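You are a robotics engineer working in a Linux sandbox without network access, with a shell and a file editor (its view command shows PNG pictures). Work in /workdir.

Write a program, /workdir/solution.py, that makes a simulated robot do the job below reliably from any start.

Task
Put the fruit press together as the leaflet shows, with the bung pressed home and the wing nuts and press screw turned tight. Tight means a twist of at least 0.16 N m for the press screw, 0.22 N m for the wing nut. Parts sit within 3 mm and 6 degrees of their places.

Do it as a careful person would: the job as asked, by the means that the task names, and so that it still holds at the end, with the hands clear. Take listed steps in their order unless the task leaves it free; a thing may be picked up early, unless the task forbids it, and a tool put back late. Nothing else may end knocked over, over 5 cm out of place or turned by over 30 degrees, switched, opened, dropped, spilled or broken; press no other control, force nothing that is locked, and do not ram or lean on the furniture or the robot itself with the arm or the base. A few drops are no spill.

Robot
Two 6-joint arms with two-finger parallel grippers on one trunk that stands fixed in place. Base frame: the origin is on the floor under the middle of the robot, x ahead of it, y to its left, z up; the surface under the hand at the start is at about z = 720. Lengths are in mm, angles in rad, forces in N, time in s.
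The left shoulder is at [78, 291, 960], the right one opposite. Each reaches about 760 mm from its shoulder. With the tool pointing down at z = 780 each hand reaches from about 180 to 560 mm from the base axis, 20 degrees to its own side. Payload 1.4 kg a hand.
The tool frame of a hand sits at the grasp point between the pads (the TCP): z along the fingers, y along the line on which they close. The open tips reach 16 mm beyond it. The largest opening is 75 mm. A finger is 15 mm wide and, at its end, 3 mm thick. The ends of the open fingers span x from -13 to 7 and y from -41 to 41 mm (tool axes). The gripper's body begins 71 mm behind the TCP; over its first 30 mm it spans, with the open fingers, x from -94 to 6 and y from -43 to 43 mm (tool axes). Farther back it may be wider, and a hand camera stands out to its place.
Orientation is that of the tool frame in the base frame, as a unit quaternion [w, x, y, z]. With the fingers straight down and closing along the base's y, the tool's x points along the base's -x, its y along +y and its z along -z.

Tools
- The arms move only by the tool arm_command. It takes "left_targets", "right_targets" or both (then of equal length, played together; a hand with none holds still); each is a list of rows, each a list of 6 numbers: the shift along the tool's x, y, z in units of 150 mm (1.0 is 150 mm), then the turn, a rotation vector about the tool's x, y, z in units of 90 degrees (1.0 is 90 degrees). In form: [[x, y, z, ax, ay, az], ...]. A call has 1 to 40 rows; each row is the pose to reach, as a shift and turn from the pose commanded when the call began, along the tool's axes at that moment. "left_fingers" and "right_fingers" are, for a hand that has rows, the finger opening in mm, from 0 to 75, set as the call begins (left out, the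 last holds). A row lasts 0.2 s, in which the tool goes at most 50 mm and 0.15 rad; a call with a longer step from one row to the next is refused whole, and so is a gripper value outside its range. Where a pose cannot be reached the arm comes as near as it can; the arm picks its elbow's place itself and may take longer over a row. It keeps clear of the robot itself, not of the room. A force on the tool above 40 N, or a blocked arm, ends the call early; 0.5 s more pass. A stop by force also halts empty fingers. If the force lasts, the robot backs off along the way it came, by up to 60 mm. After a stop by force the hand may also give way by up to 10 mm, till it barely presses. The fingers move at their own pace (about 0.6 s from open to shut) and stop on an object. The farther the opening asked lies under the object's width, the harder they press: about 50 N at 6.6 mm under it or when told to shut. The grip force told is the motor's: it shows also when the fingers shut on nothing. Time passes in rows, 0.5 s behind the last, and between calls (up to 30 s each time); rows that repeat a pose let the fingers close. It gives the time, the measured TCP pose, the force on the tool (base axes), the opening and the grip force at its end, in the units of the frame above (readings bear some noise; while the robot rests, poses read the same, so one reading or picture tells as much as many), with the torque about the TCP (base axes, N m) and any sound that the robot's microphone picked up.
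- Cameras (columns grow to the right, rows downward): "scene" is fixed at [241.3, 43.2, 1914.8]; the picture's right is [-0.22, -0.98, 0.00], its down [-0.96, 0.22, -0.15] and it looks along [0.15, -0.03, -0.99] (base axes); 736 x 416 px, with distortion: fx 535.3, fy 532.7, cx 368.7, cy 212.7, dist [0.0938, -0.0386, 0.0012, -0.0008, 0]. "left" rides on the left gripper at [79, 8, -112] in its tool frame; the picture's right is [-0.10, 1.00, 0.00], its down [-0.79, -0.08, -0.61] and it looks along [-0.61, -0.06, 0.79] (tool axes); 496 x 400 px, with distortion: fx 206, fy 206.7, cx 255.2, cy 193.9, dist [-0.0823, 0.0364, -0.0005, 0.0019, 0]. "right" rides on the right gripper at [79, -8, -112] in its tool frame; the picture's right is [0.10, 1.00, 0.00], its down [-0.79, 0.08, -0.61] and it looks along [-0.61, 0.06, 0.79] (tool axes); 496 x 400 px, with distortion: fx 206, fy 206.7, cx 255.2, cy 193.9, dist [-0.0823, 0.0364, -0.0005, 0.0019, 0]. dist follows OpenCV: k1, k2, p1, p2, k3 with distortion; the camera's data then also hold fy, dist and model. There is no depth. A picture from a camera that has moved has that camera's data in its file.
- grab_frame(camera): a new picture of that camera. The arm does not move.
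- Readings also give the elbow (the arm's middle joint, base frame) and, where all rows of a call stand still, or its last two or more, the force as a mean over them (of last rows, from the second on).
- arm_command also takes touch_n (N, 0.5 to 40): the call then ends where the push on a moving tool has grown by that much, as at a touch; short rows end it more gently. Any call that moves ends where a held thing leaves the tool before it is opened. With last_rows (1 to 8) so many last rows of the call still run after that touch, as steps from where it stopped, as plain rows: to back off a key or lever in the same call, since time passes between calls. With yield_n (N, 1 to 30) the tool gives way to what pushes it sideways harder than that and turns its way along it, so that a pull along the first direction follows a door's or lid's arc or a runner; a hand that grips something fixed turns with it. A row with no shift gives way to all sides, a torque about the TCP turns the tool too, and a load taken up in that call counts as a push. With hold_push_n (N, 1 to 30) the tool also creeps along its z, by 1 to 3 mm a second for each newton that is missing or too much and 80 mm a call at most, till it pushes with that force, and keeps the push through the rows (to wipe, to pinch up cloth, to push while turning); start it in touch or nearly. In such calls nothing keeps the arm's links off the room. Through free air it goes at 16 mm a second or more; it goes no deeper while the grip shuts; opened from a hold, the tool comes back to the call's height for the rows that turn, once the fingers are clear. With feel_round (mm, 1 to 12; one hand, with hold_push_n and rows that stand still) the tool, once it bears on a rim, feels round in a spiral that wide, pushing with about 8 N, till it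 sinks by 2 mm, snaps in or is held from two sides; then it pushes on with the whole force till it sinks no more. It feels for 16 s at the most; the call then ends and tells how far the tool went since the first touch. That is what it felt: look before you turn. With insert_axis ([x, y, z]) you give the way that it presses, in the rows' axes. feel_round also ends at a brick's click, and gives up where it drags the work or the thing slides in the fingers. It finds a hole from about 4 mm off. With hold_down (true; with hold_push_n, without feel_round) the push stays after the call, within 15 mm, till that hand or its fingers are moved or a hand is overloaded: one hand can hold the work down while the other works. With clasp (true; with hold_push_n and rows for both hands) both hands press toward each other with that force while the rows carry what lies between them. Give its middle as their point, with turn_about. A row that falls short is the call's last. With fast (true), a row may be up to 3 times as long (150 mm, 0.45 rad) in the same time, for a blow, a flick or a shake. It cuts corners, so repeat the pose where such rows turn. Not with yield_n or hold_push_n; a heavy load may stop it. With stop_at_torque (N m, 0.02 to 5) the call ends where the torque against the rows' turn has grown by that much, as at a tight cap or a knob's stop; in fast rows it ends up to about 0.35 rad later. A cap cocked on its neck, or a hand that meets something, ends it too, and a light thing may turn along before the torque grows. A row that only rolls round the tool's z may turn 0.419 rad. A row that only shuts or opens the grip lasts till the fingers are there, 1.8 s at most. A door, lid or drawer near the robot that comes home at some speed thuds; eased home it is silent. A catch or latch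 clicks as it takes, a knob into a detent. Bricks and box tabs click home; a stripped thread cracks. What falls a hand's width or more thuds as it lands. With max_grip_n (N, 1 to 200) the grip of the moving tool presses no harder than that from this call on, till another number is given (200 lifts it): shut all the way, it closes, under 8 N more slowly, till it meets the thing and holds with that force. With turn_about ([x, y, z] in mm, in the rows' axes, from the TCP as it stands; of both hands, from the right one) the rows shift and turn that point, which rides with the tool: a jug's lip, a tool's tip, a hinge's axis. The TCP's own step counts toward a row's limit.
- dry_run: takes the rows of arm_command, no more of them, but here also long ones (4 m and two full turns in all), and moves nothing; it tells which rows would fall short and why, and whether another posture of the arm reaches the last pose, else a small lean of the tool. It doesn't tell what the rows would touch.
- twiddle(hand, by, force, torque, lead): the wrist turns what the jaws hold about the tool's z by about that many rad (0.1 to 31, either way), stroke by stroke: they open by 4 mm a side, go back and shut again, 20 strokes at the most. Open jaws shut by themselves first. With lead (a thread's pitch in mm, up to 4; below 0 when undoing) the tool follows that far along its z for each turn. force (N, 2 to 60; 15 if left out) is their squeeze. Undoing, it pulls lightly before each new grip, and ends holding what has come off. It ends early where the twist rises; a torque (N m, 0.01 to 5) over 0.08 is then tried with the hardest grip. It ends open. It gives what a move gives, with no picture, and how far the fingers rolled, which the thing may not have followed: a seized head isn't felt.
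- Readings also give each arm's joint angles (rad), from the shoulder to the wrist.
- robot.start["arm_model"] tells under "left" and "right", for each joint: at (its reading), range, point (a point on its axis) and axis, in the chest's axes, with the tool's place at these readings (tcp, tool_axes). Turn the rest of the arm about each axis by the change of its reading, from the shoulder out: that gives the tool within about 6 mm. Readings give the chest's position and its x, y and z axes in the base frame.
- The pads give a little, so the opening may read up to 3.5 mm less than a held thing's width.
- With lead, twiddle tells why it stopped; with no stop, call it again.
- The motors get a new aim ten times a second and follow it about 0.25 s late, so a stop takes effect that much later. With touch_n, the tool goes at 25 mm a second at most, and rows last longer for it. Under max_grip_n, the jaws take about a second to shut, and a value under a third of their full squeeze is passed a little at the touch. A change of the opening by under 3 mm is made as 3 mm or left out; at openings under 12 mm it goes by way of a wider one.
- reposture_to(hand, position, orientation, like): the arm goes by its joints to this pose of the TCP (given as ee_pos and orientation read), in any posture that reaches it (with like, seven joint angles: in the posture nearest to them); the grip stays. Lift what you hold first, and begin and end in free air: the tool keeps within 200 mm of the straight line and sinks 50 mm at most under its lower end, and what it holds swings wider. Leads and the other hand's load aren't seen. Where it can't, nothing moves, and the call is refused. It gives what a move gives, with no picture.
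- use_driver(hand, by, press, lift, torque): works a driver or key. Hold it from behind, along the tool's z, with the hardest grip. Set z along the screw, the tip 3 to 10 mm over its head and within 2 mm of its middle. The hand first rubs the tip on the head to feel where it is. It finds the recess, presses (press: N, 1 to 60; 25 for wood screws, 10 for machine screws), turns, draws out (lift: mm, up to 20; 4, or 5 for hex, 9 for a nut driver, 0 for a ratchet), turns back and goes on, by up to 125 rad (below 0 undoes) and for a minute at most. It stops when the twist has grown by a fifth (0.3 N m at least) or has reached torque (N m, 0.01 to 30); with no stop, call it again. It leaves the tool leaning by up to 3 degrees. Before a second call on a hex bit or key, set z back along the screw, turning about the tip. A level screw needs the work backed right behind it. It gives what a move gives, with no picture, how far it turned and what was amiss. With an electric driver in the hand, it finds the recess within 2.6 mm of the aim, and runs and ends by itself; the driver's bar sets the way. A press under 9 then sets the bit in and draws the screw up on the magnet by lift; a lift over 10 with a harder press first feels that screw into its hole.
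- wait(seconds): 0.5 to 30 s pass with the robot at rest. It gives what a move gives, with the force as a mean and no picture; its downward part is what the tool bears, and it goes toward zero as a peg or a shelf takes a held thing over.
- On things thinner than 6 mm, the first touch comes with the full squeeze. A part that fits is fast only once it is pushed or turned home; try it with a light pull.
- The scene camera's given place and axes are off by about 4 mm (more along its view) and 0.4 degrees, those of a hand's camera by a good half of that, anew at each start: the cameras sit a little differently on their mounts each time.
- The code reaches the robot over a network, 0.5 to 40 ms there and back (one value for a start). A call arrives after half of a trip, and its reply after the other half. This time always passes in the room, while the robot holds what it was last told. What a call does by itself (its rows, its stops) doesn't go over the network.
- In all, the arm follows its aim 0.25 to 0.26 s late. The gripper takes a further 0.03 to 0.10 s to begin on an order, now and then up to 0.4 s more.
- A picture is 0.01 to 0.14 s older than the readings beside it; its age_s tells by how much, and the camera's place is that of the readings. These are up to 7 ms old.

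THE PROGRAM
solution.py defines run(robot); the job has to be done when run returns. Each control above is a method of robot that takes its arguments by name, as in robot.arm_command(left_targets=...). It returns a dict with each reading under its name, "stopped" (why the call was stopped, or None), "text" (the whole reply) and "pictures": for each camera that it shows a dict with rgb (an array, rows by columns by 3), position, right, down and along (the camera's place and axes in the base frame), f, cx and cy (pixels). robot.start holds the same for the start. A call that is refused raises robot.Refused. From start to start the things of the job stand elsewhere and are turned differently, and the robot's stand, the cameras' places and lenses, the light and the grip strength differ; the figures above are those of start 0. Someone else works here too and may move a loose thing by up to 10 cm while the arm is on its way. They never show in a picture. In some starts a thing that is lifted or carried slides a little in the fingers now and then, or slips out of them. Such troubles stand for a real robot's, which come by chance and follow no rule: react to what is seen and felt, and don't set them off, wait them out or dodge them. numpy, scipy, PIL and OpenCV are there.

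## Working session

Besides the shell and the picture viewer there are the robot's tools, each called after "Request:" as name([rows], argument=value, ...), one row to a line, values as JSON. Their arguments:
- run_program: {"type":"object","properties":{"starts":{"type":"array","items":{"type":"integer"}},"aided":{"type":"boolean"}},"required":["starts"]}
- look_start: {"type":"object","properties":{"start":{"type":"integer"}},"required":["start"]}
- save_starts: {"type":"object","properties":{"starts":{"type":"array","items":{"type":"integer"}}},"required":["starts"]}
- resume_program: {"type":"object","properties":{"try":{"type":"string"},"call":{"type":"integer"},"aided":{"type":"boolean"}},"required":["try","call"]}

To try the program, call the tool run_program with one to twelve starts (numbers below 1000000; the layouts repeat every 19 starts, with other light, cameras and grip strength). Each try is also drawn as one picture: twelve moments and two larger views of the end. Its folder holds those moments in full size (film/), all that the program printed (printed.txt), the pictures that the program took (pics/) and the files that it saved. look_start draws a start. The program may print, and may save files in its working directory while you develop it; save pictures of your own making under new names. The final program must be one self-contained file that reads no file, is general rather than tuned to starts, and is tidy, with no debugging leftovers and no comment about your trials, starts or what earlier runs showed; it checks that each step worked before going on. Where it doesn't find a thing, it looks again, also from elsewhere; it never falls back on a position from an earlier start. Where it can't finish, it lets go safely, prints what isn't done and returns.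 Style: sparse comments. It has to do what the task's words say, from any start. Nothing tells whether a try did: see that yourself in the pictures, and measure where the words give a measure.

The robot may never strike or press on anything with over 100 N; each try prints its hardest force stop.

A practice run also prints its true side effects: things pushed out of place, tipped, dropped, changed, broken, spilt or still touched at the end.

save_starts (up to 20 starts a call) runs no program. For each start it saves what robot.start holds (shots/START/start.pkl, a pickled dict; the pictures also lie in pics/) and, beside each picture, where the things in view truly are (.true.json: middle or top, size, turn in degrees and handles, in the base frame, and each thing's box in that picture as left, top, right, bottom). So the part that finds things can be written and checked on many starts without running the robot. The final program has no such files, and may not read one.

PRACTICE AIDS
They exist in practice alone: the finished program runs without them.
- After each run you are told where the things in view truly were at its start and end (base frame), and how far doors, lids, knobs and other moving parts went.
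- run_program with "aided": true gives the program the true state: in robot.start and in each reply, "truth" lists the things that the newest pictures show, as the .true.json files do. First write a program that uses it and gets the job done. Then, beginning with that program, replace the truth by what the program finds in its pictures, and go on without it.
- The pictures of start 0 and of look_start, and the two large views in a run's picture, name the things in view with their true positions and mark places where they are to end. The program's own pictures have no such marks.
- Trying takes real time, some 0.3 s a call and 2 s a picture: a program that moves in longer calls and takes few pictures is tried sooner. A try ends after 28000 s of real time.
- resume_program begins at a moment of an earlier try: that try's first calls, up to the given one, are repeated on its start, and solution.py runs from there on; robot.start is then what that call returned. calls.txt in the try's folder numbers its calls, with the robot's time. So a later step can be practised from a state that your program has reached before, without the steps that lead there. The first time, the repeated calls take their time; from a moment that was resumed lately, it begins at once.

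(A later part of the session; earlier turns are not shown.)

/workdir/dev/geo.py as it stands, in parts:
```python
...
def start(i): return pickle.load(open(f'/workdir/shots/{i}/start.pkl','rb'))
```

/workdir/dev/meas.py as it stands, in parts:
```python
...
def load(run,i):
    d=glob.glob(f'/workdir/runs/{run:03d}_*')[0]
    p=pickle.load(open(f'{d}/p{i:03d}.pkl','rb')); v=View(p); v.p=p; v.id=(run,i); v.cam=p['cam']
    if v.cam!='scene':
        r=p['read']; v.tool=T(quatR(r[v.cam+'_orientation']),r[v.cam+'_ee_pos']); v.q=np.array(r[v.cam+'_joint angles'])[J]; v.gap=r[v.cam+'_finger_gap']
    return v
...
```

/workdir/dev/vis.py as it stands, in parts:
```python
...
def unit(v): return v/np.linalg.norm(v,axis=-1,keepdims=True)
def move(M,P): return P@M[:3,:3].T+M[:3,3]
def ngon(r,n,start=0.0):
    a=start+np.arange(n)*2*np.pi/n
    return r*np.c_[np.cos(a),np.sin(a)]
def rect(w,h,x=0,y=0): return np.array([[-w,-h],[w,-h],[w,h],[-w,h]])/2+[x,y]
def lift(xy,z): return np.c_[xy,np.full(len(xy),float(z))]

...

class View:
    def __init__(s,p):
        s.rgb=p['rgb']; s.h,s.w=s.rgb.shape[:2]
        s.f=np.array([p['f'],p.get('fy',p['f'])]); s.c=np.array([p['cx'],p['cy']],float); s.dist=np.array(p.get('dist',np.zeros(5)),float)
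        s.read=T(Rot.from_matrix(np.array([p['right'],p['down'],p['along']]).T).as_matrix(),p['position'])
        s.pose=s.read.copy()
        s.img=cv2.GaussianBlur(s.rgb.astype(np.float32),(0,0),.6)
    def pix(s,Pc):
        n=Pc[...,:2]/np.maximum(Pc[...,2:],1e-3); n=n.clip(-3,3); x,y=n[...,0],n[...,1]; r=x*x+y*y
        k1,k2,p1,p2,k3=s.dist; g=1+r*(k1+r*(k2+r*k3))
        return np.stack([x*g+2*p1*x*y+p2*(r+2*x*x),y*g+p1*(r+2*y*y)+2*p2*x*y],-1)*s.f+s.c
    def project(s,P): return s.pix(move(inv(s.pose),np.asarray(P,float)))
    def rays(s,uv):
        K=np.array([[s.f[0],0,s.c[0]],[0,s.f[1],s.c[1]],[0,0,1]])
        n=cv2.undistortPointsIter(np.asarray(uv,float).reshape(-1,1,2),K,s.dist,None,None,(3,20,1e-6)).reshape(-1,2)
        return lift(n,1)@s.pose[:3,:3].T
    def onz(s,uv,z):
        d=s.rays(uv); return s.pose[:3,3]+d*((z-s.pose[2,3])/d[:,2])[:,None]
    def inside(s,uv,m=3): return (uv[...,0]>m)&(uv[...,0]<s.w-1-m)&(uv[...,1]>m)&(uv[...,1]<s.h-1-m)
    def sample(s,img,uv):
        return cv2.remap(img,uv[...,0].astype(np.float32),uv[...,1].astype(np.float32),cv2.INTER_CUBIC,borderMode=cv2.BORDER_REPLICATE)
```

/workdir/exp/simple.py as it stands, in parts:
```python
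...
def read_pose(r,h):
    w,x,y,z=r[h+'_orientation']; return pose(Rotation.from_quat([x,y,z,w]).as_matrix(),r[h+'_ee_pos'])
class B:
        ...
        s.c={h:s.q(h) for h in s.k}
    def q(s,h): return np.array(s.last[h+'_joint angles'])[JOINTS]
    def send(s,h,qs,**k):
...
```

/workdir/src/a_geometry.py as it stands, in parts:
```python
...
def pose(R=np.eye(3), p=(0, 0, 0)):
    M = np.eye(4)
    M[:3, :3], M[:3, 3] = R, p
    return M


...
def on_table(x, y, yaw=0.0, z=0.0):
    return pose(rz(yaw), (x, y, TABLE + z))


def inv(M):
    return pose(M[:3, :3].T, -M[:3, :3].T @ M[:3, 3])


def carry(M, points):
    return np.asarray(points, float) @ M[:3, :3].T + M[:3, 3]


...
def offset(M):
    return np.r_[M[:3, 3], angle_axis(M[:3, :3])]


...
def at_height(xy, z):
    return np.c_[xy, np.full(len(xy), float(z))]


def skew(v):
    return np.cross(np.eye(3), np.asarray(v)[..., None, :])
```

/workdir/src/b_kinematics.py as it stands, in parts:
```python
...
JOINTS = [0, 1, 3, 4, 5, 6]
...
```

```bash
cd /workdir
python3 - <<'E'
import pickle,glob
for s in (2,3,4,5,7,8,9,10,12,13):
    seen={}
    for f in sorted(glob.glob(f'runs/008_start{s}/p*.pkl')):
        p=pickle.load(open(f,'rb'))
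        tr=p['truth']
        tr=tr['things'] if isinstance(tr,dict) and 'things' in tr else tr
        for t in tr or []:
            if t['name'] not in ('stave','strainer disc','basket cage','press ram','cross beam'): seen[(t['name'],tuple(t['centre']))]={k:v for k,v in t.items() if k not in('box',)}
    print(s,len(glob.glob(f'runs/008_start{s}/p*.pkl')))
    for t in seen.values(): print('   ',*t.values())
E
```

```text
2 29
3 29
4 29
5 29
7 29
    wing nut [282.0, 61.0, 728.0] [40.0, 17.0, 21.0] -97.0 90 [720.0, 737.0]
    wing nut [321.0, -140.0, 728.0] [40.0, 17.0, 21.0] -129.0 90 [720.0, 737.0]
    press screw [390.0, -270.0, 775.0] [84.0, 22.0, 102.0] -90.0 0 [724.0, 826.0]
    drain bung [467.0, -321.0, 729.0] [18.0, 18.0, 32.0] 128.0 90 [720.0, 738.0]
8 29
9 29
10 29
    wing nut [320.0, -142.0, 728.0] [40.0, 17.0, 21.0] 98.0 90 [720.0, 737.0]
    wing nut [406.0, -382.0, 728.0] [40.0, 17.0, 21.0] -110.0 90 [720.0, 737.0]
    drain bung [402.0, -52.0, 729.0] [18.0, 18.0, 32.0] 137.0 90 [720.0, 738.0]
12 29
13 29
```

```bash
cd /workdir
cat > src/c_shape.py <<'E'

# ---------------------------------------------------------------- shapes and pictures

class Shape:
    """A part's edges, as sample points with directions, and the convex solids that hide things."""

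    def __init__(self):
        self.points, self.tangents, self.cones, self.solids = [], [], [], []
        self.frame = np.eye(4)
        self.planes = None

    def line(self, a, b, n):
        a, b = carry(self.frame, [a, b])
        self.points.append(a + np.outer((np.arange(n) + 0.5) / max(n, 1) * 0.8 + 0.1, b - a))
        self.tangents.append(np.tile(unit(b - a), (n, 1)))

    def loop(self, corners, n):
        for a, b, k in zip(corners, np.roll(corners, -1, 0), np.resize(n, len(corners))):
            self.line(a, b, k)

    def circle(self, z, r, n, x=0.0, y=0.0):
        ring = ngon(1, n, 0.1)
        self.points.append(carry(self.frame, at_height(ring * r + [x, y], z)))
        self.tangents.append(at_height(ring[:, ::-1] * [-1, 1], 0) @ self.frame[:3, :3].T)

    def solid(self, outline, z0, z1, top=None):
        top = outline if top is None else top
        self.solids.append(carry(self.frame, np.r_[at_height(outline, z0), at_height(top, z1)]))

    def prism(self, outline, z0, z1, around, upright, bottom=True):
        self.solid(outline, z0, z1)
        self.loop(at_height(outline, z1), around)
        if bottom:
            self.loop(at_height(outline, z0), around)
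        for corner in outline:
            self.line([*corner, z0], [*corner, z1], upright)

    def cone(self, z0, z1, r0, r1, n, x=0.0, y=0.0):
        self.solid(ngon(r0, 16) + [x, y], z0, z1, ngon(r1, 16) + [x, y])
        if n:
            self.cones.append((*carry(self.frame, [[x, y, z0], [x, y, z1]]), r0, r1, n))

    def edges(self, eye):
        """Edge points and directions, with the outlines of round parts as seen from eye."""
        points, tangents = list(self.points), list(self.tangents)
        for a, b, r0, r1, n in self.cones:
            z = unit(b - a)
            height = (eye - a) @ z
            out = eye - a - height * z
            c = np.clip((r0 + (r1 - r0) * height / np.linalg.norm(b - a)) / np.linalg.norm(out), -1, 1)
            for side in (-1, 1):
                radial = c * unit(out) + side * np.sqrt(1 - c * c) * (skew(z) @ unit(out))
                p, q = a + r0 * radial, b + r1 * radial
                points.append(p + np.outer((np.arange(n) + 0.5) / n * 0.8 + 0.1, q - p))
                tangents.append(np.tile(unit(q - p), (n, 1)))
        return np.vstack(points), np.vstack(tangents)

    def hides(self, eye, points, slack=0.3):
        if self.planes is None:
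            self.planes = [np.unique(ConvexHull(v).equations.round(4), axis=0) for v in self.solids]
            self.centres = np.array([(v.min(0) + v.max(0)) / 2 for v in self.solids])
            self.radii = np.array([np.linalg.norm(v - c, axis=1).max() for v, c in zip(self.solids, self.centres)])
        sight = points - eye
        away = self.centres - eye
        near = (away ** 2).sum(1) - (unit(sight) @ away.T) ** 2 < self.radii ** 2
        hidden = np.zeros(len(points), bool)
        for k in np.flatnonzero(near.any(0)):
            rays, planes = np.flatnonzero(near[:, k] & ~hidden), self.planes[k]
            rate = sight[rays] @ planes[:, :3].T
            t = -(planes[:, :3] @ eye + planes[:, 3] + slack) / np.where(np.abs(rate) < 1e-9, 1e-9, rate)
            enter = np.where(rate <= -1e-9, t, 0).max(1, initial=0)
            hidden[rays] = enter < np.where(rate > -1e-9, t, 1).min(1, initial=1)
        return hidden

E
cat > dev/meas.py <<'E'
import sys,glob,pickle,os
os.environ['OMP_NUM_THREADS']=os.environ['OPENBLAS_NUM_THREADS']='1'
for f in ('a_geometry','b_kinematics','c_shape'): exec(open(f'/workdir/src/{f}.py').read())
np.set_printoptions(precision=2,suppress=True,linewidth=170)
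src=open('/workdir/dev/vis.py').read()
T=pose; move=carry; lift=at_height; Rot=Rotation; rv=turn; logR=angle_axis; J=JOINTS; twist=nudge
exec(src[src.index('class View'):])
def quatR(q): return Rot.from_quat([q[1],q[2],q[3],q[0]]).as_matrix()
def load(run,i,start=None):
    d=glob.glob(f'/workdir/runs/{run:03d}_start{"*" if start is None else start}')[0]
    p=pickle.load(open(f'{d}/p{i:03d}.pkl','rb')); v=View(p); v.p=p; v.id=(run,i,start); v.cam=p['cam']
    if v.cam!='scene':
        r=p['read']; v.tool=T(quatR(r[v.cam+'_orientation']),r[v.cam+'_ee_pos']); v.q=np.array(r[v.cam+'_joint angles'])[J]; v.gap=r[v.cam+'_finger_gap']
    return v
old=open('/workdir/dev/meas_old.py').read()
exec(old[old.index('def handmask'):])
E
cd dev; git init -q . 2>/dev/null; python3 - <<'E'
# restore the helper functions of the first measuring tool as meas_old.py
open('meas_old.py','w').write('''
def handmask(v):
    m=np.zeros((v.h,v.w),np.uint8)
    if v.cam=='scene': return m
    C=inv(v.read)@v.tool; g=v.gap/2
    for pts in ([(x,sg*y,z) for x,y,z in ((-8,g-3,18),(10,g-3,18),(-8,g+6,18),(10,g+6,18),(10,g-3,-75),(10,g+30,-55),(10,g+30,-80),(-94,g-3,-48),(-94,g+30,-48))] for sg in (1,-1)):
        cv2.fillConvexPoly(m,cv2.convexHull(v.pix(move(C,np.array(pts,float))).astype(np.int32)),1)
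    pts=[(x,y,z) for x in (-94,8) for y in (-50,50) for z in (-60,-90)]
    cv2.fillConvexPoly(m,cv2.convexHull(v.pix(move(C,np.array(pts,float))).astype(np.int32)),1)
    m[300:]=1
    return m
def visible(v,things,k):
    sh,M=things[k]; eye=v.pose[:3,3]
    P,D=sh.edges(move(inv(M),eye)); P=move(M,P); D=D@M[:3,:3].T
    uv=v.project(P); t=v.project(P+D*.5)-uv; ln=np.linalg.norm(t,axis=1)
    ok=v.inside(uv)&(move(inv(v.pose),P)[:,2]>20)&(ln>.02)
    if not hasattr(v,'mask'): v.mask=handmask(v)
    i=uv[ok].astype(int); ok[ok]=v.mask[i[:,1],i[:,0]]==0
    for s2,M2 in things:
        if ok.any(): ok[ok]=~s2.hides(move(inv(M2),eye),move(inv(M2),P[ok]))
    t=t/np.maximum(ln,1e-9)[:,None]
    return P,uv,np.c_[-t[:,1],t[:,0]],ok
def profile(v,uv,n,R):
    o=np.arange(-R-.5,R+.51,.5); t=n[:,::-1]*[1,-1]
    if not hasattr(v,'sq'): v.sq=np.sqrt(v.img+10)
    g=sum(v.sample(v.sq,uv[:,None]+n[:,None]*o[None,:,None]+t[:,None]*k) for k in (-1,0,1))/3
    return o[1:-1],np.linalg.norm(g[:,2:]-g[:,:-2],axis=2)
def match(v,uv,n,R):
    o,g=profile(v,uv,n,R+1)
    pk=(g[:,1:-1]>=g[:,2:])&(g[:,1:-1]>g[:,:-2])
    sc=np.where(pk,np.minimum(g[:,1:-1],1.5)*np.exp(-.5*(o[1:-1]/(R*.7))**2),0)
    j=sc.argmax(1)+1; i=np.arange(len(j)); a,b,c=g[i,j-1],g[i,j],g[i,j+1]
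    return o[j]+np.clip(.25*(a-c)/np.minimum(a-2*b+c,-1e-6),-.5,.5),np.where(sc.max(1)>0,np.clip((b-.15)/.5,0,1),0)
def coarse(v,things,deg=7,step=.5):
    U=[visible(v,things,k) for k in range(len(things))]
    P=np.vstack([u[0][u[3]] for u in U]); n=np.vstack([u[2][u[3]] for u in U])
    if len(P)<10: return
    k=len(P)//250+1; P=P[::k]; n=n[::k]
    im=np.sqrt(cv2.GaussianBlur(v.img,(0,0),1.2)+10); gx=cv2.Sobel(im,-1,1,0)/8; gy=cv2.Sobel(im,-1,0,1)/8
    Pc=move(inv(v.pose),P); best=(0,); g=np.radians(np.arange(-deg,deg+.01,step))
    for rz in np.radians(np.arange(-deg*.7,deg*.7+.01,1.2)):
        W=np.array([(a,b,rz) for a in g for b in g]); R=Rot.from_rotvec(W).as_matrix()
        uv=v.pix(Pc@R.transpose(0,2,1))
        sc=np.minimum(np.linalg.norm(v.sample(gx,uv)*n[:,:1]+v.sample(gy,uv)*n[:,1:],axis=2),.4).mean(1)
        if sc.max()>best[0]: best=(sc.max(),R[sc.argmax()])
    v.pose=v.pose@T(best[1].T)
def bundle(views,build,par,free,Rs=(4,3,2,1.5),campri=(15,.1),movecam=True,its=2):
    for R in Rs:
        th=build(par); obs=[]
        for v in views:
            o=[]
            for k in range(len(th)):
                P,uv,n,ok=visible(v,th,k); ii=np.flatnonzero(ok)
                if len(ii):
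                    d,w=match(v,uv[ii],n[ii],R); o.append((k,ii,uv[ii]+n[ii]*d[:,None],n[ii],w))
            obs.append(o)
        def pts(v,o,th):
            return np.vstack([np.zeros((0,3))]+[move(th[k][1],th[k][0].edges(move(inv(th[k][1]),v.pose[:3,3]))[0][ii]) for k,ii,*_ in o])
        x0=dict(par)
        for it in range(its):
            if free: th=build(par)
            ths=[build({**par,f:par[f]+.05}) for f in free]; nf=len(free); N=nf+6*len(views)
            H=np.eye(N)*1e-9; g=np.zeros(N); H[:nf,:nf]+=np.eye(nf)/4; g[:nf]+=np.array([par[f]-x0[f] for f in free])/4
            for a,(v,o) in enumerate(zip(views,obs)):
                tg,n=[np.vstack([np.zeros((0,2))]+[x[j] for x in o]) for j in (2,3)]
                res=lambda P,M:((v.pix(move(inv(M),P))-tg)*n).sum(1)
                P=pts(v,o,th); r=res(P,v.pose); w=np.concatenate([np.zeros(0)]+[x[4] for x in o])/(1+(r/(R*.3))**2)**2/.25
                eps=np.array([.05]*3+[2e-4]*3)
                Jm=np.array([(res(pts(v,o,t),v.pose)-r)/.05 for t in ths]+[(res(P,v.pose@twist(e))-r)/e.sum() for e in np.diag(eps)]).T
                ix=np.r_[:nf,nf+6*a:nf+6*a+6]; H[np.ix_(ix,ix)]+=Jm.T@(Jm*w[:,None]); g[ix]+=Jm.T@(w*r)
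                D=inv(getattr(v,'prior',v.read))@v.pose; pw=1/np.repeat(campri if v.cam!='scene' else (4,.007),3)**2
                if not movecam: pw=pw*1e8; D=np.eye(4)
                H[ix[nf:],ix[nf:]]+=pw; g[ix[nf:]]+=pw*offset(D)
                v.fit=(len(r),round(float(np.mean(np.abs(r)<.6)),2) if len(r) else 0)
            d=-np.linalg.solve(H,g); C=np.linalg.inv(H)
            for f,x in zip(free,d): par[f]+=x
            for a,v in enumerate(views): v.pose=v.pose@twist(d[nf+6*a:nf+6*a+6]); v.cov=C[nf+6*a:nf+6*a+6,nf+6*a:nf+6*a+6]
    return par
def overlay(v,things,sc=3,crop=None,half=None):
    im=cv2.resize(v.rgb[:,:,::-1],None,fx=sc,fy=sc,interpolation=cv2.INTER_CUBIC); pts=[]
    for k in range(len(things)):
        P,uv,n,ok=visible(v,things,k); pts.append(uv[ok])
        for p in (uv[ok]+.5)*sc-.5: cv2.circle(im,tuple(np.round(p*8).astype(int)),8,(0,255,0),-1,cv2.LINE_AA,3)
    if half is not None:
        c=v.project([crop])[0]; im=cv2.getRectSubPix(im,(2*half*sc,2*half*sc),tuple((c+.5)*sc))
    if v.cam!='scene':
        im=im[::-1,::-1]
        if crop is not None and half is None: im=im[crop[0]*sc:crop[1]*sc,crop[2]*sc:crop[3]*sc]
    im=np.ascontiguousarray(im); cv2.putText(im,str(v.id[1]),(3,18),0,.6,(0,255,255),1); return im
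def sheet(ims,cols,name='a'):
    h=max(i.shape[0] for i in ims); w=max(i.shape[1] for i in ims)
    ims=[np.pad(i,((0,h-i.shape[0]),(0,w-i.shape[1]),(0,0))) for i in ims]
    while len(ims)%cols: ims.append(ims[0]*0)
    cv2.imwrite(f'/workdir/tmp/{name}.png',np.vstack([np.hstack(ims[i:i+cols]) for i in range(0,len(ims),cols)]))
''')
E
rm -rf .git
cat > models.py <<'E'
from meas import *
def base(p):
    b=Shape(); b.circle(p['rimz'],p['rimr'],48); b.circle(p['rimz'],p['rimi'],48); b.circle(p['botz'],p['rimr'],48)
    b.cone(p['botz'],p['floor'],p['rimr'],p['rimr'],0)
    o=ngon(p['rimr'],24); i=ngon(p['rimi'],24)
    for k in range(24): b.solid(np.array([o[k],o[k-1],i[k],i[k-1]]),p['floor'],p['rimz'])
    b.circle(p['floor'],p['holer'],14,x=p['holex'])
    for y in (-p['piny'],0,p['piny']): b.cone(p['floor'],p['floor']+10,p['pinr'],p['pinr'],2,y=y)
    for s in (-1,1):
        y=s*p['posty']
        b.cone(p['footz'],p['sh'],p['postr'],p['postr'],16,y=y); b.circle(p['sh'],p['postr'],8,y=y)
        b.cone(p['sh'],p['top'],p['studr'],p['studr'],5,y=y); b.circle(p['top'],p['studr'],6,y=y)
        b.prism(rect(p['footw'],p['footy']-70,0,s*(p['footy']+70)/2),0,p['footz'],6,2)
    b.prism(rect(2*p['ffx'],p['ffw']),0,p['footz']-1,[0,6],2)
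    return b
def rack(p):
    r=Shape(); r.prism(rect(p['rw'],p['rl']),0,p['rz'],14,3)
    for i in (-1,0,1):
        for j in (-1.5,-.5,.5,1.5):
            r.prism(rect(10,20,i*44,j*42),p['rz'],100,[0,2],5,bottom=False); r.loop(lift(rect(7,17,i*44,j*42),102),[0,2])
    return r
def beam(p):
    m=Shape(); m.prism(rect(232,32),0,p['bz'],[24,4],2); m.cone(p['bz'],26,p['nr'],p['nr'],1); m.circle(26,p['nr'],20); m.circle(26,p['ni'],12)
    for s in (-1,1): m.circle(p['bz'],p['hr'],12,x=s*p['posty'])
    return m
def cage(p):
    c=Shape(); t=np.tan(np.radians(15)); ri,ro,si,so,sw=p['ci'],p['co'],p['si'],p['so'],p['sw']
    for k in range(12):
        c.frame=pose(rz(15+30*k))
        for z0,z1 in ((0,p['cl']),(p['cu'],p['ct'])):
            for a,b in ((ri,si),(so,ro)): c.solid(np.array([[a,-a*t],[a,a*t],[b,b*t],[b,-b*t]]),z0,z1)
            for r in (ri,ro):
                for z in (z0,z1): c.line([r,-r*t,z],[r,r*t,z],2)
            for s in (-1,1): c.line([si,s*sw,z1],[so,s*sw,z1],1)
            for r in (si,so): c.line([r,-sw,z1-1],[r,sw,z1-1],2)
        w=np.array([[si,sw],[so,sw]]); w=np.r_[w,(w[::-1]*[1,-1])@rz(30)[:2,:2].T]
        c.solid(w,0,p['cl']); c.solid(w,p['cu'],p['ct'])
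        if k%3==2: c.prism(w,p['cl'],p['cu'],0,4)
    c.frame=np.eye(4)
    for s in (-1,1):
        x=s*p['piny']; c.cone(0,p['lz'],p['lr'],p['lr'],0,x=x); c.circle(p['lz'],p['lr'],10,x=x); c.circle(0,p['lr'],10,x=x); c.circle(p['lz'],p['li'],10,x=x)
    return c
def strainer(p):
    s=Shape(); s.cone(0,p['dz'],p['dr'],p['dr'],0); s.circle(p['dz'],p['dr'],48); s.cone(p['dz'],20,p['ur'],p['ur'],3); s.circle(20,p['ur'],20); s.circle(p['dz'],p['ur'],20); s.circle(20,p['ui'],10)
    return s
def ram(p):
    s=Shape(); s.cone(0,p['az'],p['ar'],p['ar'],2); s.circle(p['az'],p['ar'],40); s.circle(0,p['ar'],40); s.cone(p['az'],88,p['sr'],p['sr'],10); s.circle(88,p['sr'],20)
    return s
PAR=dict(rimz=38,rimr=91,rimi=88,botz=17,floor=26,holex=-76,holer=6.6,piny=73,pinr=3.3,posty=100,footz=17,sh=154,postr=7,top=184,studr=4,footw=46,footy=119,ffx=88,ffw=40,
 rw=132,rl=176,rz=29,bz=15.5,nr=14,ni=7.4,hr=4.7,ci=47,co=64.7,si=50.5,so=61.5,sw=10.6,cl=14,cu=58,ct=72,lz=4,lr=9,li=4.5,dz=3,dr=44,ur=16,ui=4,az=16,ar=45.5,sr=15)
import json,functools
def layout(start):
    seen={}
    for c in ('scene','left','right'):
        for t in json.load(open(f'/workdir/shots/{start%19}/pics/000_{c}.true.json'))['things']: seen.setdefault(t['name'],[]).append(t)
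    y=max(t['centre'][1] for t in seen['stave'])
    p=dict(base_x=495.,base_y=y+192,rack_x=540,rack_y=y-63,base_w=0,rack_w=0)
    for n,k in (('cross beam','beam'),('basket cage','cage'),('strainer disc','strainer'),('press ram','ram')):
        t=seen[n][0]; p[k+'_x'],p[k+'_y']=t['centre'][:2]; p[k+'_w']=t['yaw']
    return p
cache={}
class Spy(dict):
    def __getitem__(s,k): s.used.add(k); return dict.__getitem__(s,k)
keys={}
def shape(f,p):
    if f not in keys:
        s=Spy(p); s.used=set(); f(s); keys[f]=sorted(s.used)
    k=(f,)+tuple(p[a] for a in keys[f])
    if k not in cache:
        if len(cache)>300: cache.clear()
        cache[k]=f(p)
    return cache[k]
def build(p): return [(shape(f,p),on_table(*[p[f.__name__+s] for s in ('_x','_y','_w')])) for f in (base,rack,beam,cage,strainer,ram)]
E
cat > m4.py <<'E'
from models import *
par={**PAR,**layout(0)}
V=[load(4,i) for i in (4,5,6)]
th=build(par)
for v in V: coarse(v,th)
bundle(V,build,par,[],Rs=(5,4,3))
W=[load(8,i,4) for i in range(1,15)]
p2={**PAR,**layout(4)}; th=build(p2)
for v in W: coarse(v,th)
bundle(W,build,p2,[],Rs=(5,4,3))
print([v.fit for v in V+W])
free=[k for k in PAR if k not in('ct',)]+[n+s for n in('base','beam','cage','strainer','ram') for s in('_x','_y')]+['beam_w','cage_w']
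bundle(W,build,p2,free,Rs=(3,2.5,2,1.5,1.5),its=1)
print({k:round(float(v),1) for k,v in p2.items()}); print([v.fit for v in W])
par.update({k:p2[k] for k in PAR})
free=['ci','co','si','so','sw','cl','cu','cage_x','cage_y','cage_w','lz','lr','li']
bundle(V,build,par,free,Rs=(3,2.5,2,1.5,1.5),its=1)
print({k:round(float(par[k]),1) for k in free})
sheet([overlay(V[1],build(par),3,(170,400,130,380)),overlay(W[2],build(p2),3,(170,400,90,400))],2)
E
time python3 m4.py
```

```text
[(570, 0.42), (344, 0.44), (214, 0.4), (756, 0.62), (439, 0.51), (780, 0.58), (1116, 0.63), (857, 0.63), (793, 0.63), (1135, 0.57), (921, 0.64), (984, 0.64), (932, 0.65), (737, 0.59), (613, 0.57), (514, 0.6), (907, 0.57)]
{'rimz': 37.1, 'rimr': 92.9, 'rimi': 88.6, 'botz': 22.3, 'floor': 25.8, 'holex': -76.5, 'holer': 6.0, 'piny': 73.3, 'pinr': 2.6, 'posty': 100.4, 'footz': 16.3, 'sh': 154.1, 'postr': 7.0, 'top': 184.4, 'studr': 4.1, 'footw': 46.4, 'footy': 119.7, 'ffx': 87.6, 'ffw': 41.4, 'rw': 131.5, 'rl': 175.6, 'rz': 28.2, 'bz': 15.6, 'nr': 14.3, 'ni': 6.5, 'hr': 4.3, 'ci': 46.9, 'co': 65.4, 'si': 50.6, 'so': 61.7, 'sw': 10.8, 'cl': 13.0, 'cu': 59.7, 'ct': 72.0, 'lz': 5.9, 'lr': 9.1, 'li': 3.7, 'dz': 3.4, 'dr': 45.5, 'ur': 16.9, 'ui': 3.7, 'az': 15.6, 'ar': 45.4, 'sr': 14.7, 'base_x': 494.6, 'base_y': 10.5, 'rack_x': 540.0, 'rack_y': -245.0, 'base_w': 0.0, 'rack_w': 0.0, 'beam_x': 341.9, 'beam_y': 1.5, 'beam_w': -74.4, 'cage_x': 532.5, 'cage_y': 216.2, 'cage_w': 143.2, 'strainer_x': 347.2, 'strainer_y': 373.1, 'strainer_w': -91.0, 'ram_x': 344.9, 'ram_y': 219.6, 'ram_w': -96.0}
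[(758, 0.8), (450, 0.72), (778, 0.73), (1112, 0.78), (860, 0.78), (804, 0.77), (1138, 0.77), (917, 0.78), (988, 0.8), (930, 0.78), (739, 0.72), (607, 0.73), (513, 0.71), (905, 0.8)]
{'ci': 47.0, 'co': 65.1, 'si': 50.5, 'so': 61.2, 'sw': 10.7, 'cl': 12.9, 'cu': 59.7, 'cage_x': 520.4, 'cage_y': 337.2, 'cage_w': -175.0, 'lz': 6.3, 'lr': 9.0, 'li': 4.8}
real	0m10.877s
user	0m11.071s
sys	0m0.237s
```

View /workdir/tmp/a.png

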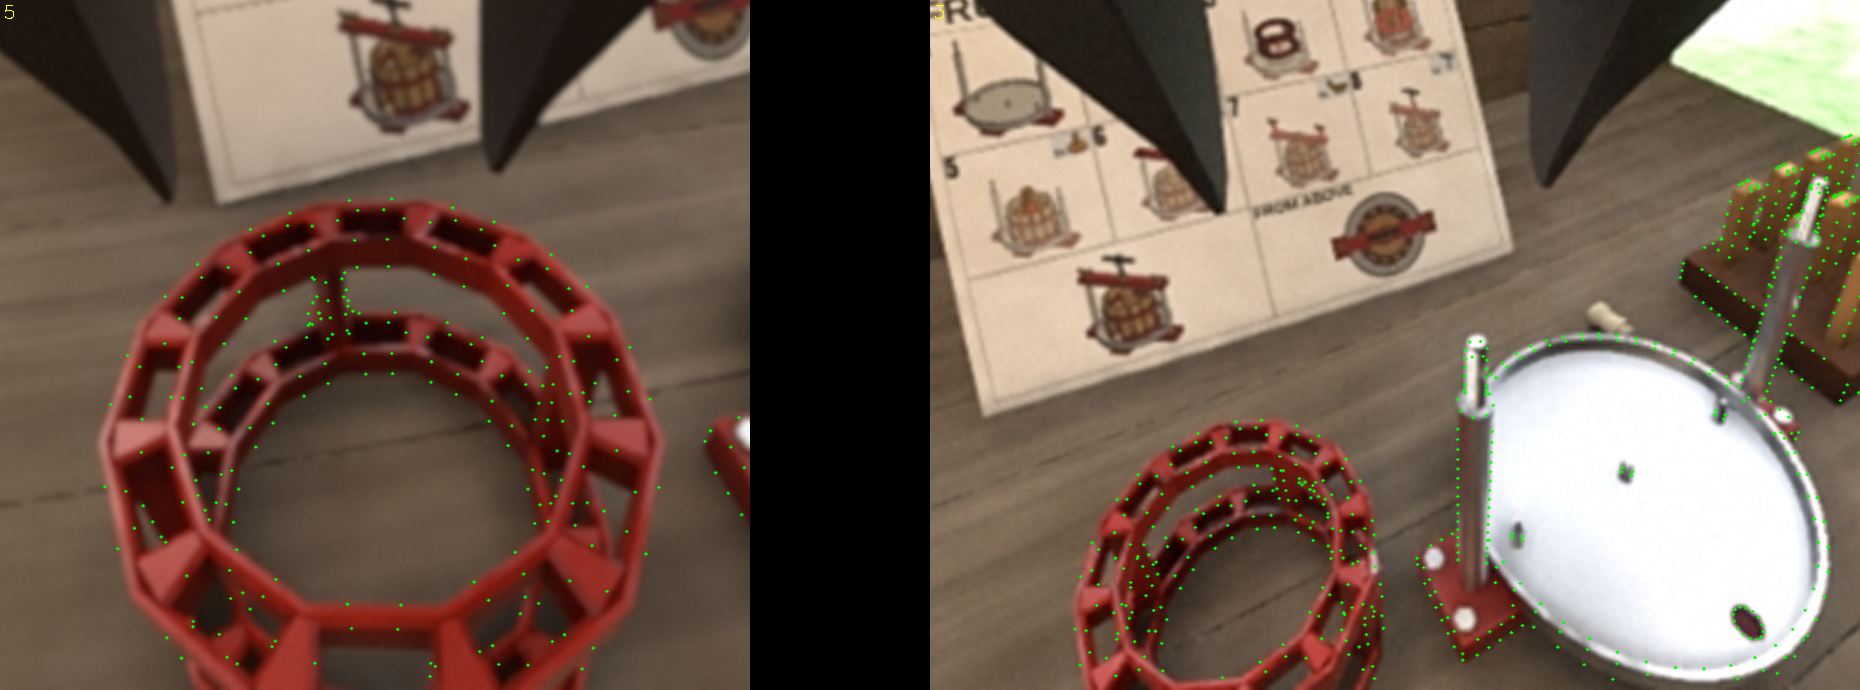

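```bash
cd /workdir/dev; cat > m5.py <<'E'
from models import *
PAR.update({'rimz': 37.5, 'rimr': 92.5, 'rimi': 88.6, 'botz': 19, 'floor': 26, 'holex': -76.3, 'holer': 6.3, 'pinr': 3,'footz': 16.5,'footy': 119.5, 'ffx': 87.6, 'ffw': 41.4, 'rw': 131.6, 'rl': 175.7, 'rz': 28.5, 'bz': 15.6, 'nr': 14.2, 'ni': 7, 'hr': 4.5, 'ci': 47, 'co': 65.1, 'si': 50.5, 'so': 61.4, 'sw': 10.7, 'cl': 13.0, 'cu': 59.7, 'lz': 6, 'lr': 9, 'li': 4.5, 'dz': 3.4, 'dr': 45.3, 'ur': 17, 'ui': 3.8, 'az': 15.6, 'ar': 45.4, 'sr': 14.8})
if __name__=='__main__':
    par={**PAR,**layout(1)}
    V=[load(5,i) for i in (14,17,18,21,22,23,24,25,26,27,28,30)]
    th=build(par)
    for v in V: coarse(v,th)
    free=['rimz','rimr','rimi','botz','floor','holex','holer','piny','pinr','posty','footz','sh','top','studr','ffx','ffw','bz','nr','ni','hr','rz','base_x','base_y','beam_w']
    bundle(V,build,par,[],Rs=(5,4,3))
    bundle(V,build,par,free,Rs=(3,2.5,2,1.5,1.5),its=1)
    print({k:round(float(par[k]),1) for k in free})
    th=build(par); B=on_table(par['base_x'],par['base_y'])
    ims=[overlay(V[i],th,8,carry(B,p),22) for i,p in ((7,[0,0,32]),(9,[0,0,32]),(6,[-76,0,26]),(8,[-76,0,26]),(9,[-85,0,26]),(11,[0,-100,172]),(7,[0,-73,32]),(4,[0,-100,172]))]
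    sheet(ims,4)
    out=[]
    for s in (2,3,4,5,7,8,9,10,12,13):
        par={**PAR,**layout(s)}; th=build(par)
        W=[load(8,i,s) for i in range(1,29)]
        for v in W: coarse(v,th)
        bundle(W,build,par,[],Rs=(6,4,3))
        bundle(W,build,par,['beam_w','cage_w','base_x','base_y','beam_x','beam_y','cage_x','cage_y'],Rs=(2,1.5),its=1)
        print(s,round(par['base_x'],1),round(par['base_y'],1),[v.fit[1] for v in W])
        out+=[dict(start=s,i=v.id[1],cam=v.cam,q=v.q,c=v.p['cmd'][v.cam],tool=v.tool,read=v.read,pose=v.pose,cov=v.cov,fit=v.fit) for v in W]
    pickle.dump(out,open('poses8.pkl','wb'))
E
time python3 m5.py
```

```text
{'rimz': 37.4, 'rimr': 92.3, 'rimi': 88.9, 'botz': 19.0, 'floor': 25.9, 'holex': -76.5, 'holer': 6.6, 'piny': 73.0, 'pinr': 3.3, 'posty': 100.2, 'footz': 16.5, 'sh': 153.9, 'top': 184.1, 'studr': 4.0, 'ffx': 87.9, 'ffw': 40.7, 'bz': 15.3, 'nr': 14.1, 'ni': 7.3, 'hr': 4.6, 'rz': 29.3, 'base_x': 495.2, 'base_y': -39.8, 'beam_w': -65.4}
2 495.1 60.1 [0.74, 0.68, 0.63, 0.78, 0.8, 0.75, 0.73, 0.72, 0.75, 0.78, 0.79, 0.77, 0.69, 0.78, 0.76, 0.87, 0.43, 0.55, 0.49, 0.4, 0.55, 0.41, 0.41, 0.42, 0.51, 0.43, 0.37, 0.48]
3 495.0 110.1 [0.79, 0.56, 0.8, 0.82, 0.82, 0.8, 0.79, 0.82, 0.81, 0.85, 0.81, 0.7, 0.74, 0.84, 0.82, 0.9, 0.8, 0.8, 0.83, 0.88, 0.76, 0.77, 0.83, 0.85, 0.79, 0.79, 0.84, 0.81]
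4 494.9 10.0 [0.75, 0.7, 0.71, 0.77, 0.76, 0.75, 0.69, 0.76, 0.78, 0.76, 0.7, 0.69, 0.68, 0.75, 0.73, 0.83, 0.7, 0.75, 0.8, 0.7, 0.69, 0.79, 0.79, 0.75, 0.72, 0.74, 0.74, 0.61]
5 495.0 10.1 [0.66, 0.56, 0.59, 0.71, 0.66, 0.74, 0.6, 0.65, 0.63, 0.69, 0.68, 0.65, 0.65, 0.65, 0.6, 0.7, 0.66, 0.63, 0.71, 0.66, 0.62, 0.46, 0.73, 0.69, 0.71, 0.73, 0.68, 0.36]
7 495.1 60.2 [0.71, 0.65, 0.61, 0.76, 0.76, 0.71, 0.77, 0.63, 0.74, 0.69, 0.74, 0.67, 0.73, 0.8, 0.77, 0.82, 0.73, 0.75, 0.81, 0.47, 0.66, 0.64, 0.8, 0.46, 0.81, 0.4, 0.52, 0.71]
8 495.1 110.2 [0.76, 0.76, 0.79, 0.81, 0.85, 0.79, 0.8, 0.78, 0.82, 0.77, 0.72, 0.8, 0.82, 0.74, 0.81, 0.88, 0.79, 0.77, 0.84, 0.79, 0.75, 0.73, 0.83, 0.77, 0.77, 0.78, 0.76, 0.76]
9 495.1 -40.1 [0.7, 0.62, 0.66, 0.65, 0.61, 0.71, 0.74, 0.73, 0.68, 0.69, 0.67, 0.5, 0.52, 0.59, 0.75, 0.82, 0.78, 0.8, 0.83, 0.81, 0.84, 0.8, 0.82, 0.85, 0.81, 0.77, 0.85, 0.77]
10 495.0 60.1 [0.68, 0.68, 0.71, 0.71, 0.75, 0.67, 0.71, 0.75, 0.74, 0.62, 0.74, 0.69, 0.65, 0.67, 0.73, 0.86, 0.69, 0.75, 0.81, 0.69, 0.81, 0.78, 0.67, 0.75, 0.8, 0.79, 0.76, 0.53]
12 495.1 9.9 [0.65, 0.62, 0.5, 0.74, 0.69, 0.68, 0.68, 0.76, 0.63, 0.71, 0.62, 0.77, 0.69, 0.64, 0.75, 0.84, 0.75, 0.74, 0.82, 0.81, 0.81, 0.79, 0.7, 0.74, 0.78, 0.76, 0.77, 0.85]
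13 494.9 110.1 [0.72, 0.72, 0.77, 0.78, 0.83, 0.74, 0.77, 0.79, 0.85, 0.8, 0.73, 0.77, 0.75, 0.76, 0.81, 0.81, 0.75, 0.77, 0.82, 0.79, 0.79, 0.73, 0.81, 0.77, 0.83, 0.58, 0.82, 0.74]
real	1m7.484s
user	1m14.181s
sys	0m1.504s
```

View /workdir/tmp/a.png

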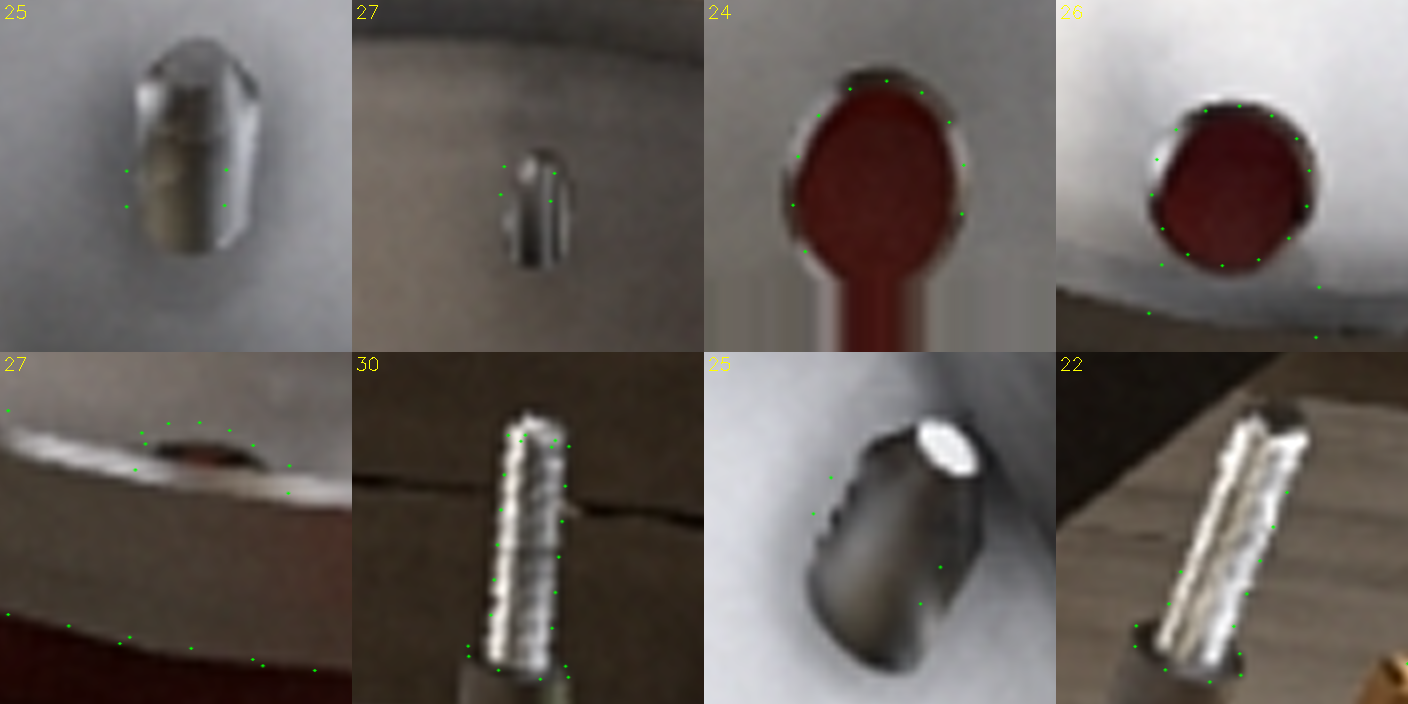

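```bash
cd /workdir && ls && wc -l src/*.py exp/*.py dev/*.py
```

```text
dev
exp
pics
runs
shots
solution.py
src
start0
tmp
  110 src/a_geometry.py
   90 src/b_kinematics.py
   74 src/c_shape.py
   21 exp/data1.py
   31 exp/simple.py
   37 dev/base0.py
   14 dev/e1.py
   10 dev/geo.py
   44 dev/kin.py
   28 dev/m1.py
   14 dev/m2.py
   15 dev/m3.py
   19 dev/m4.py
   24 dev/m5.py
   16 dev/meas.py
   94 dev/meas_old.py
   73 dev/models.py
    8 dev/mont.py
   16 dev/show.py
   75 dev/vis.py
  813 total
```

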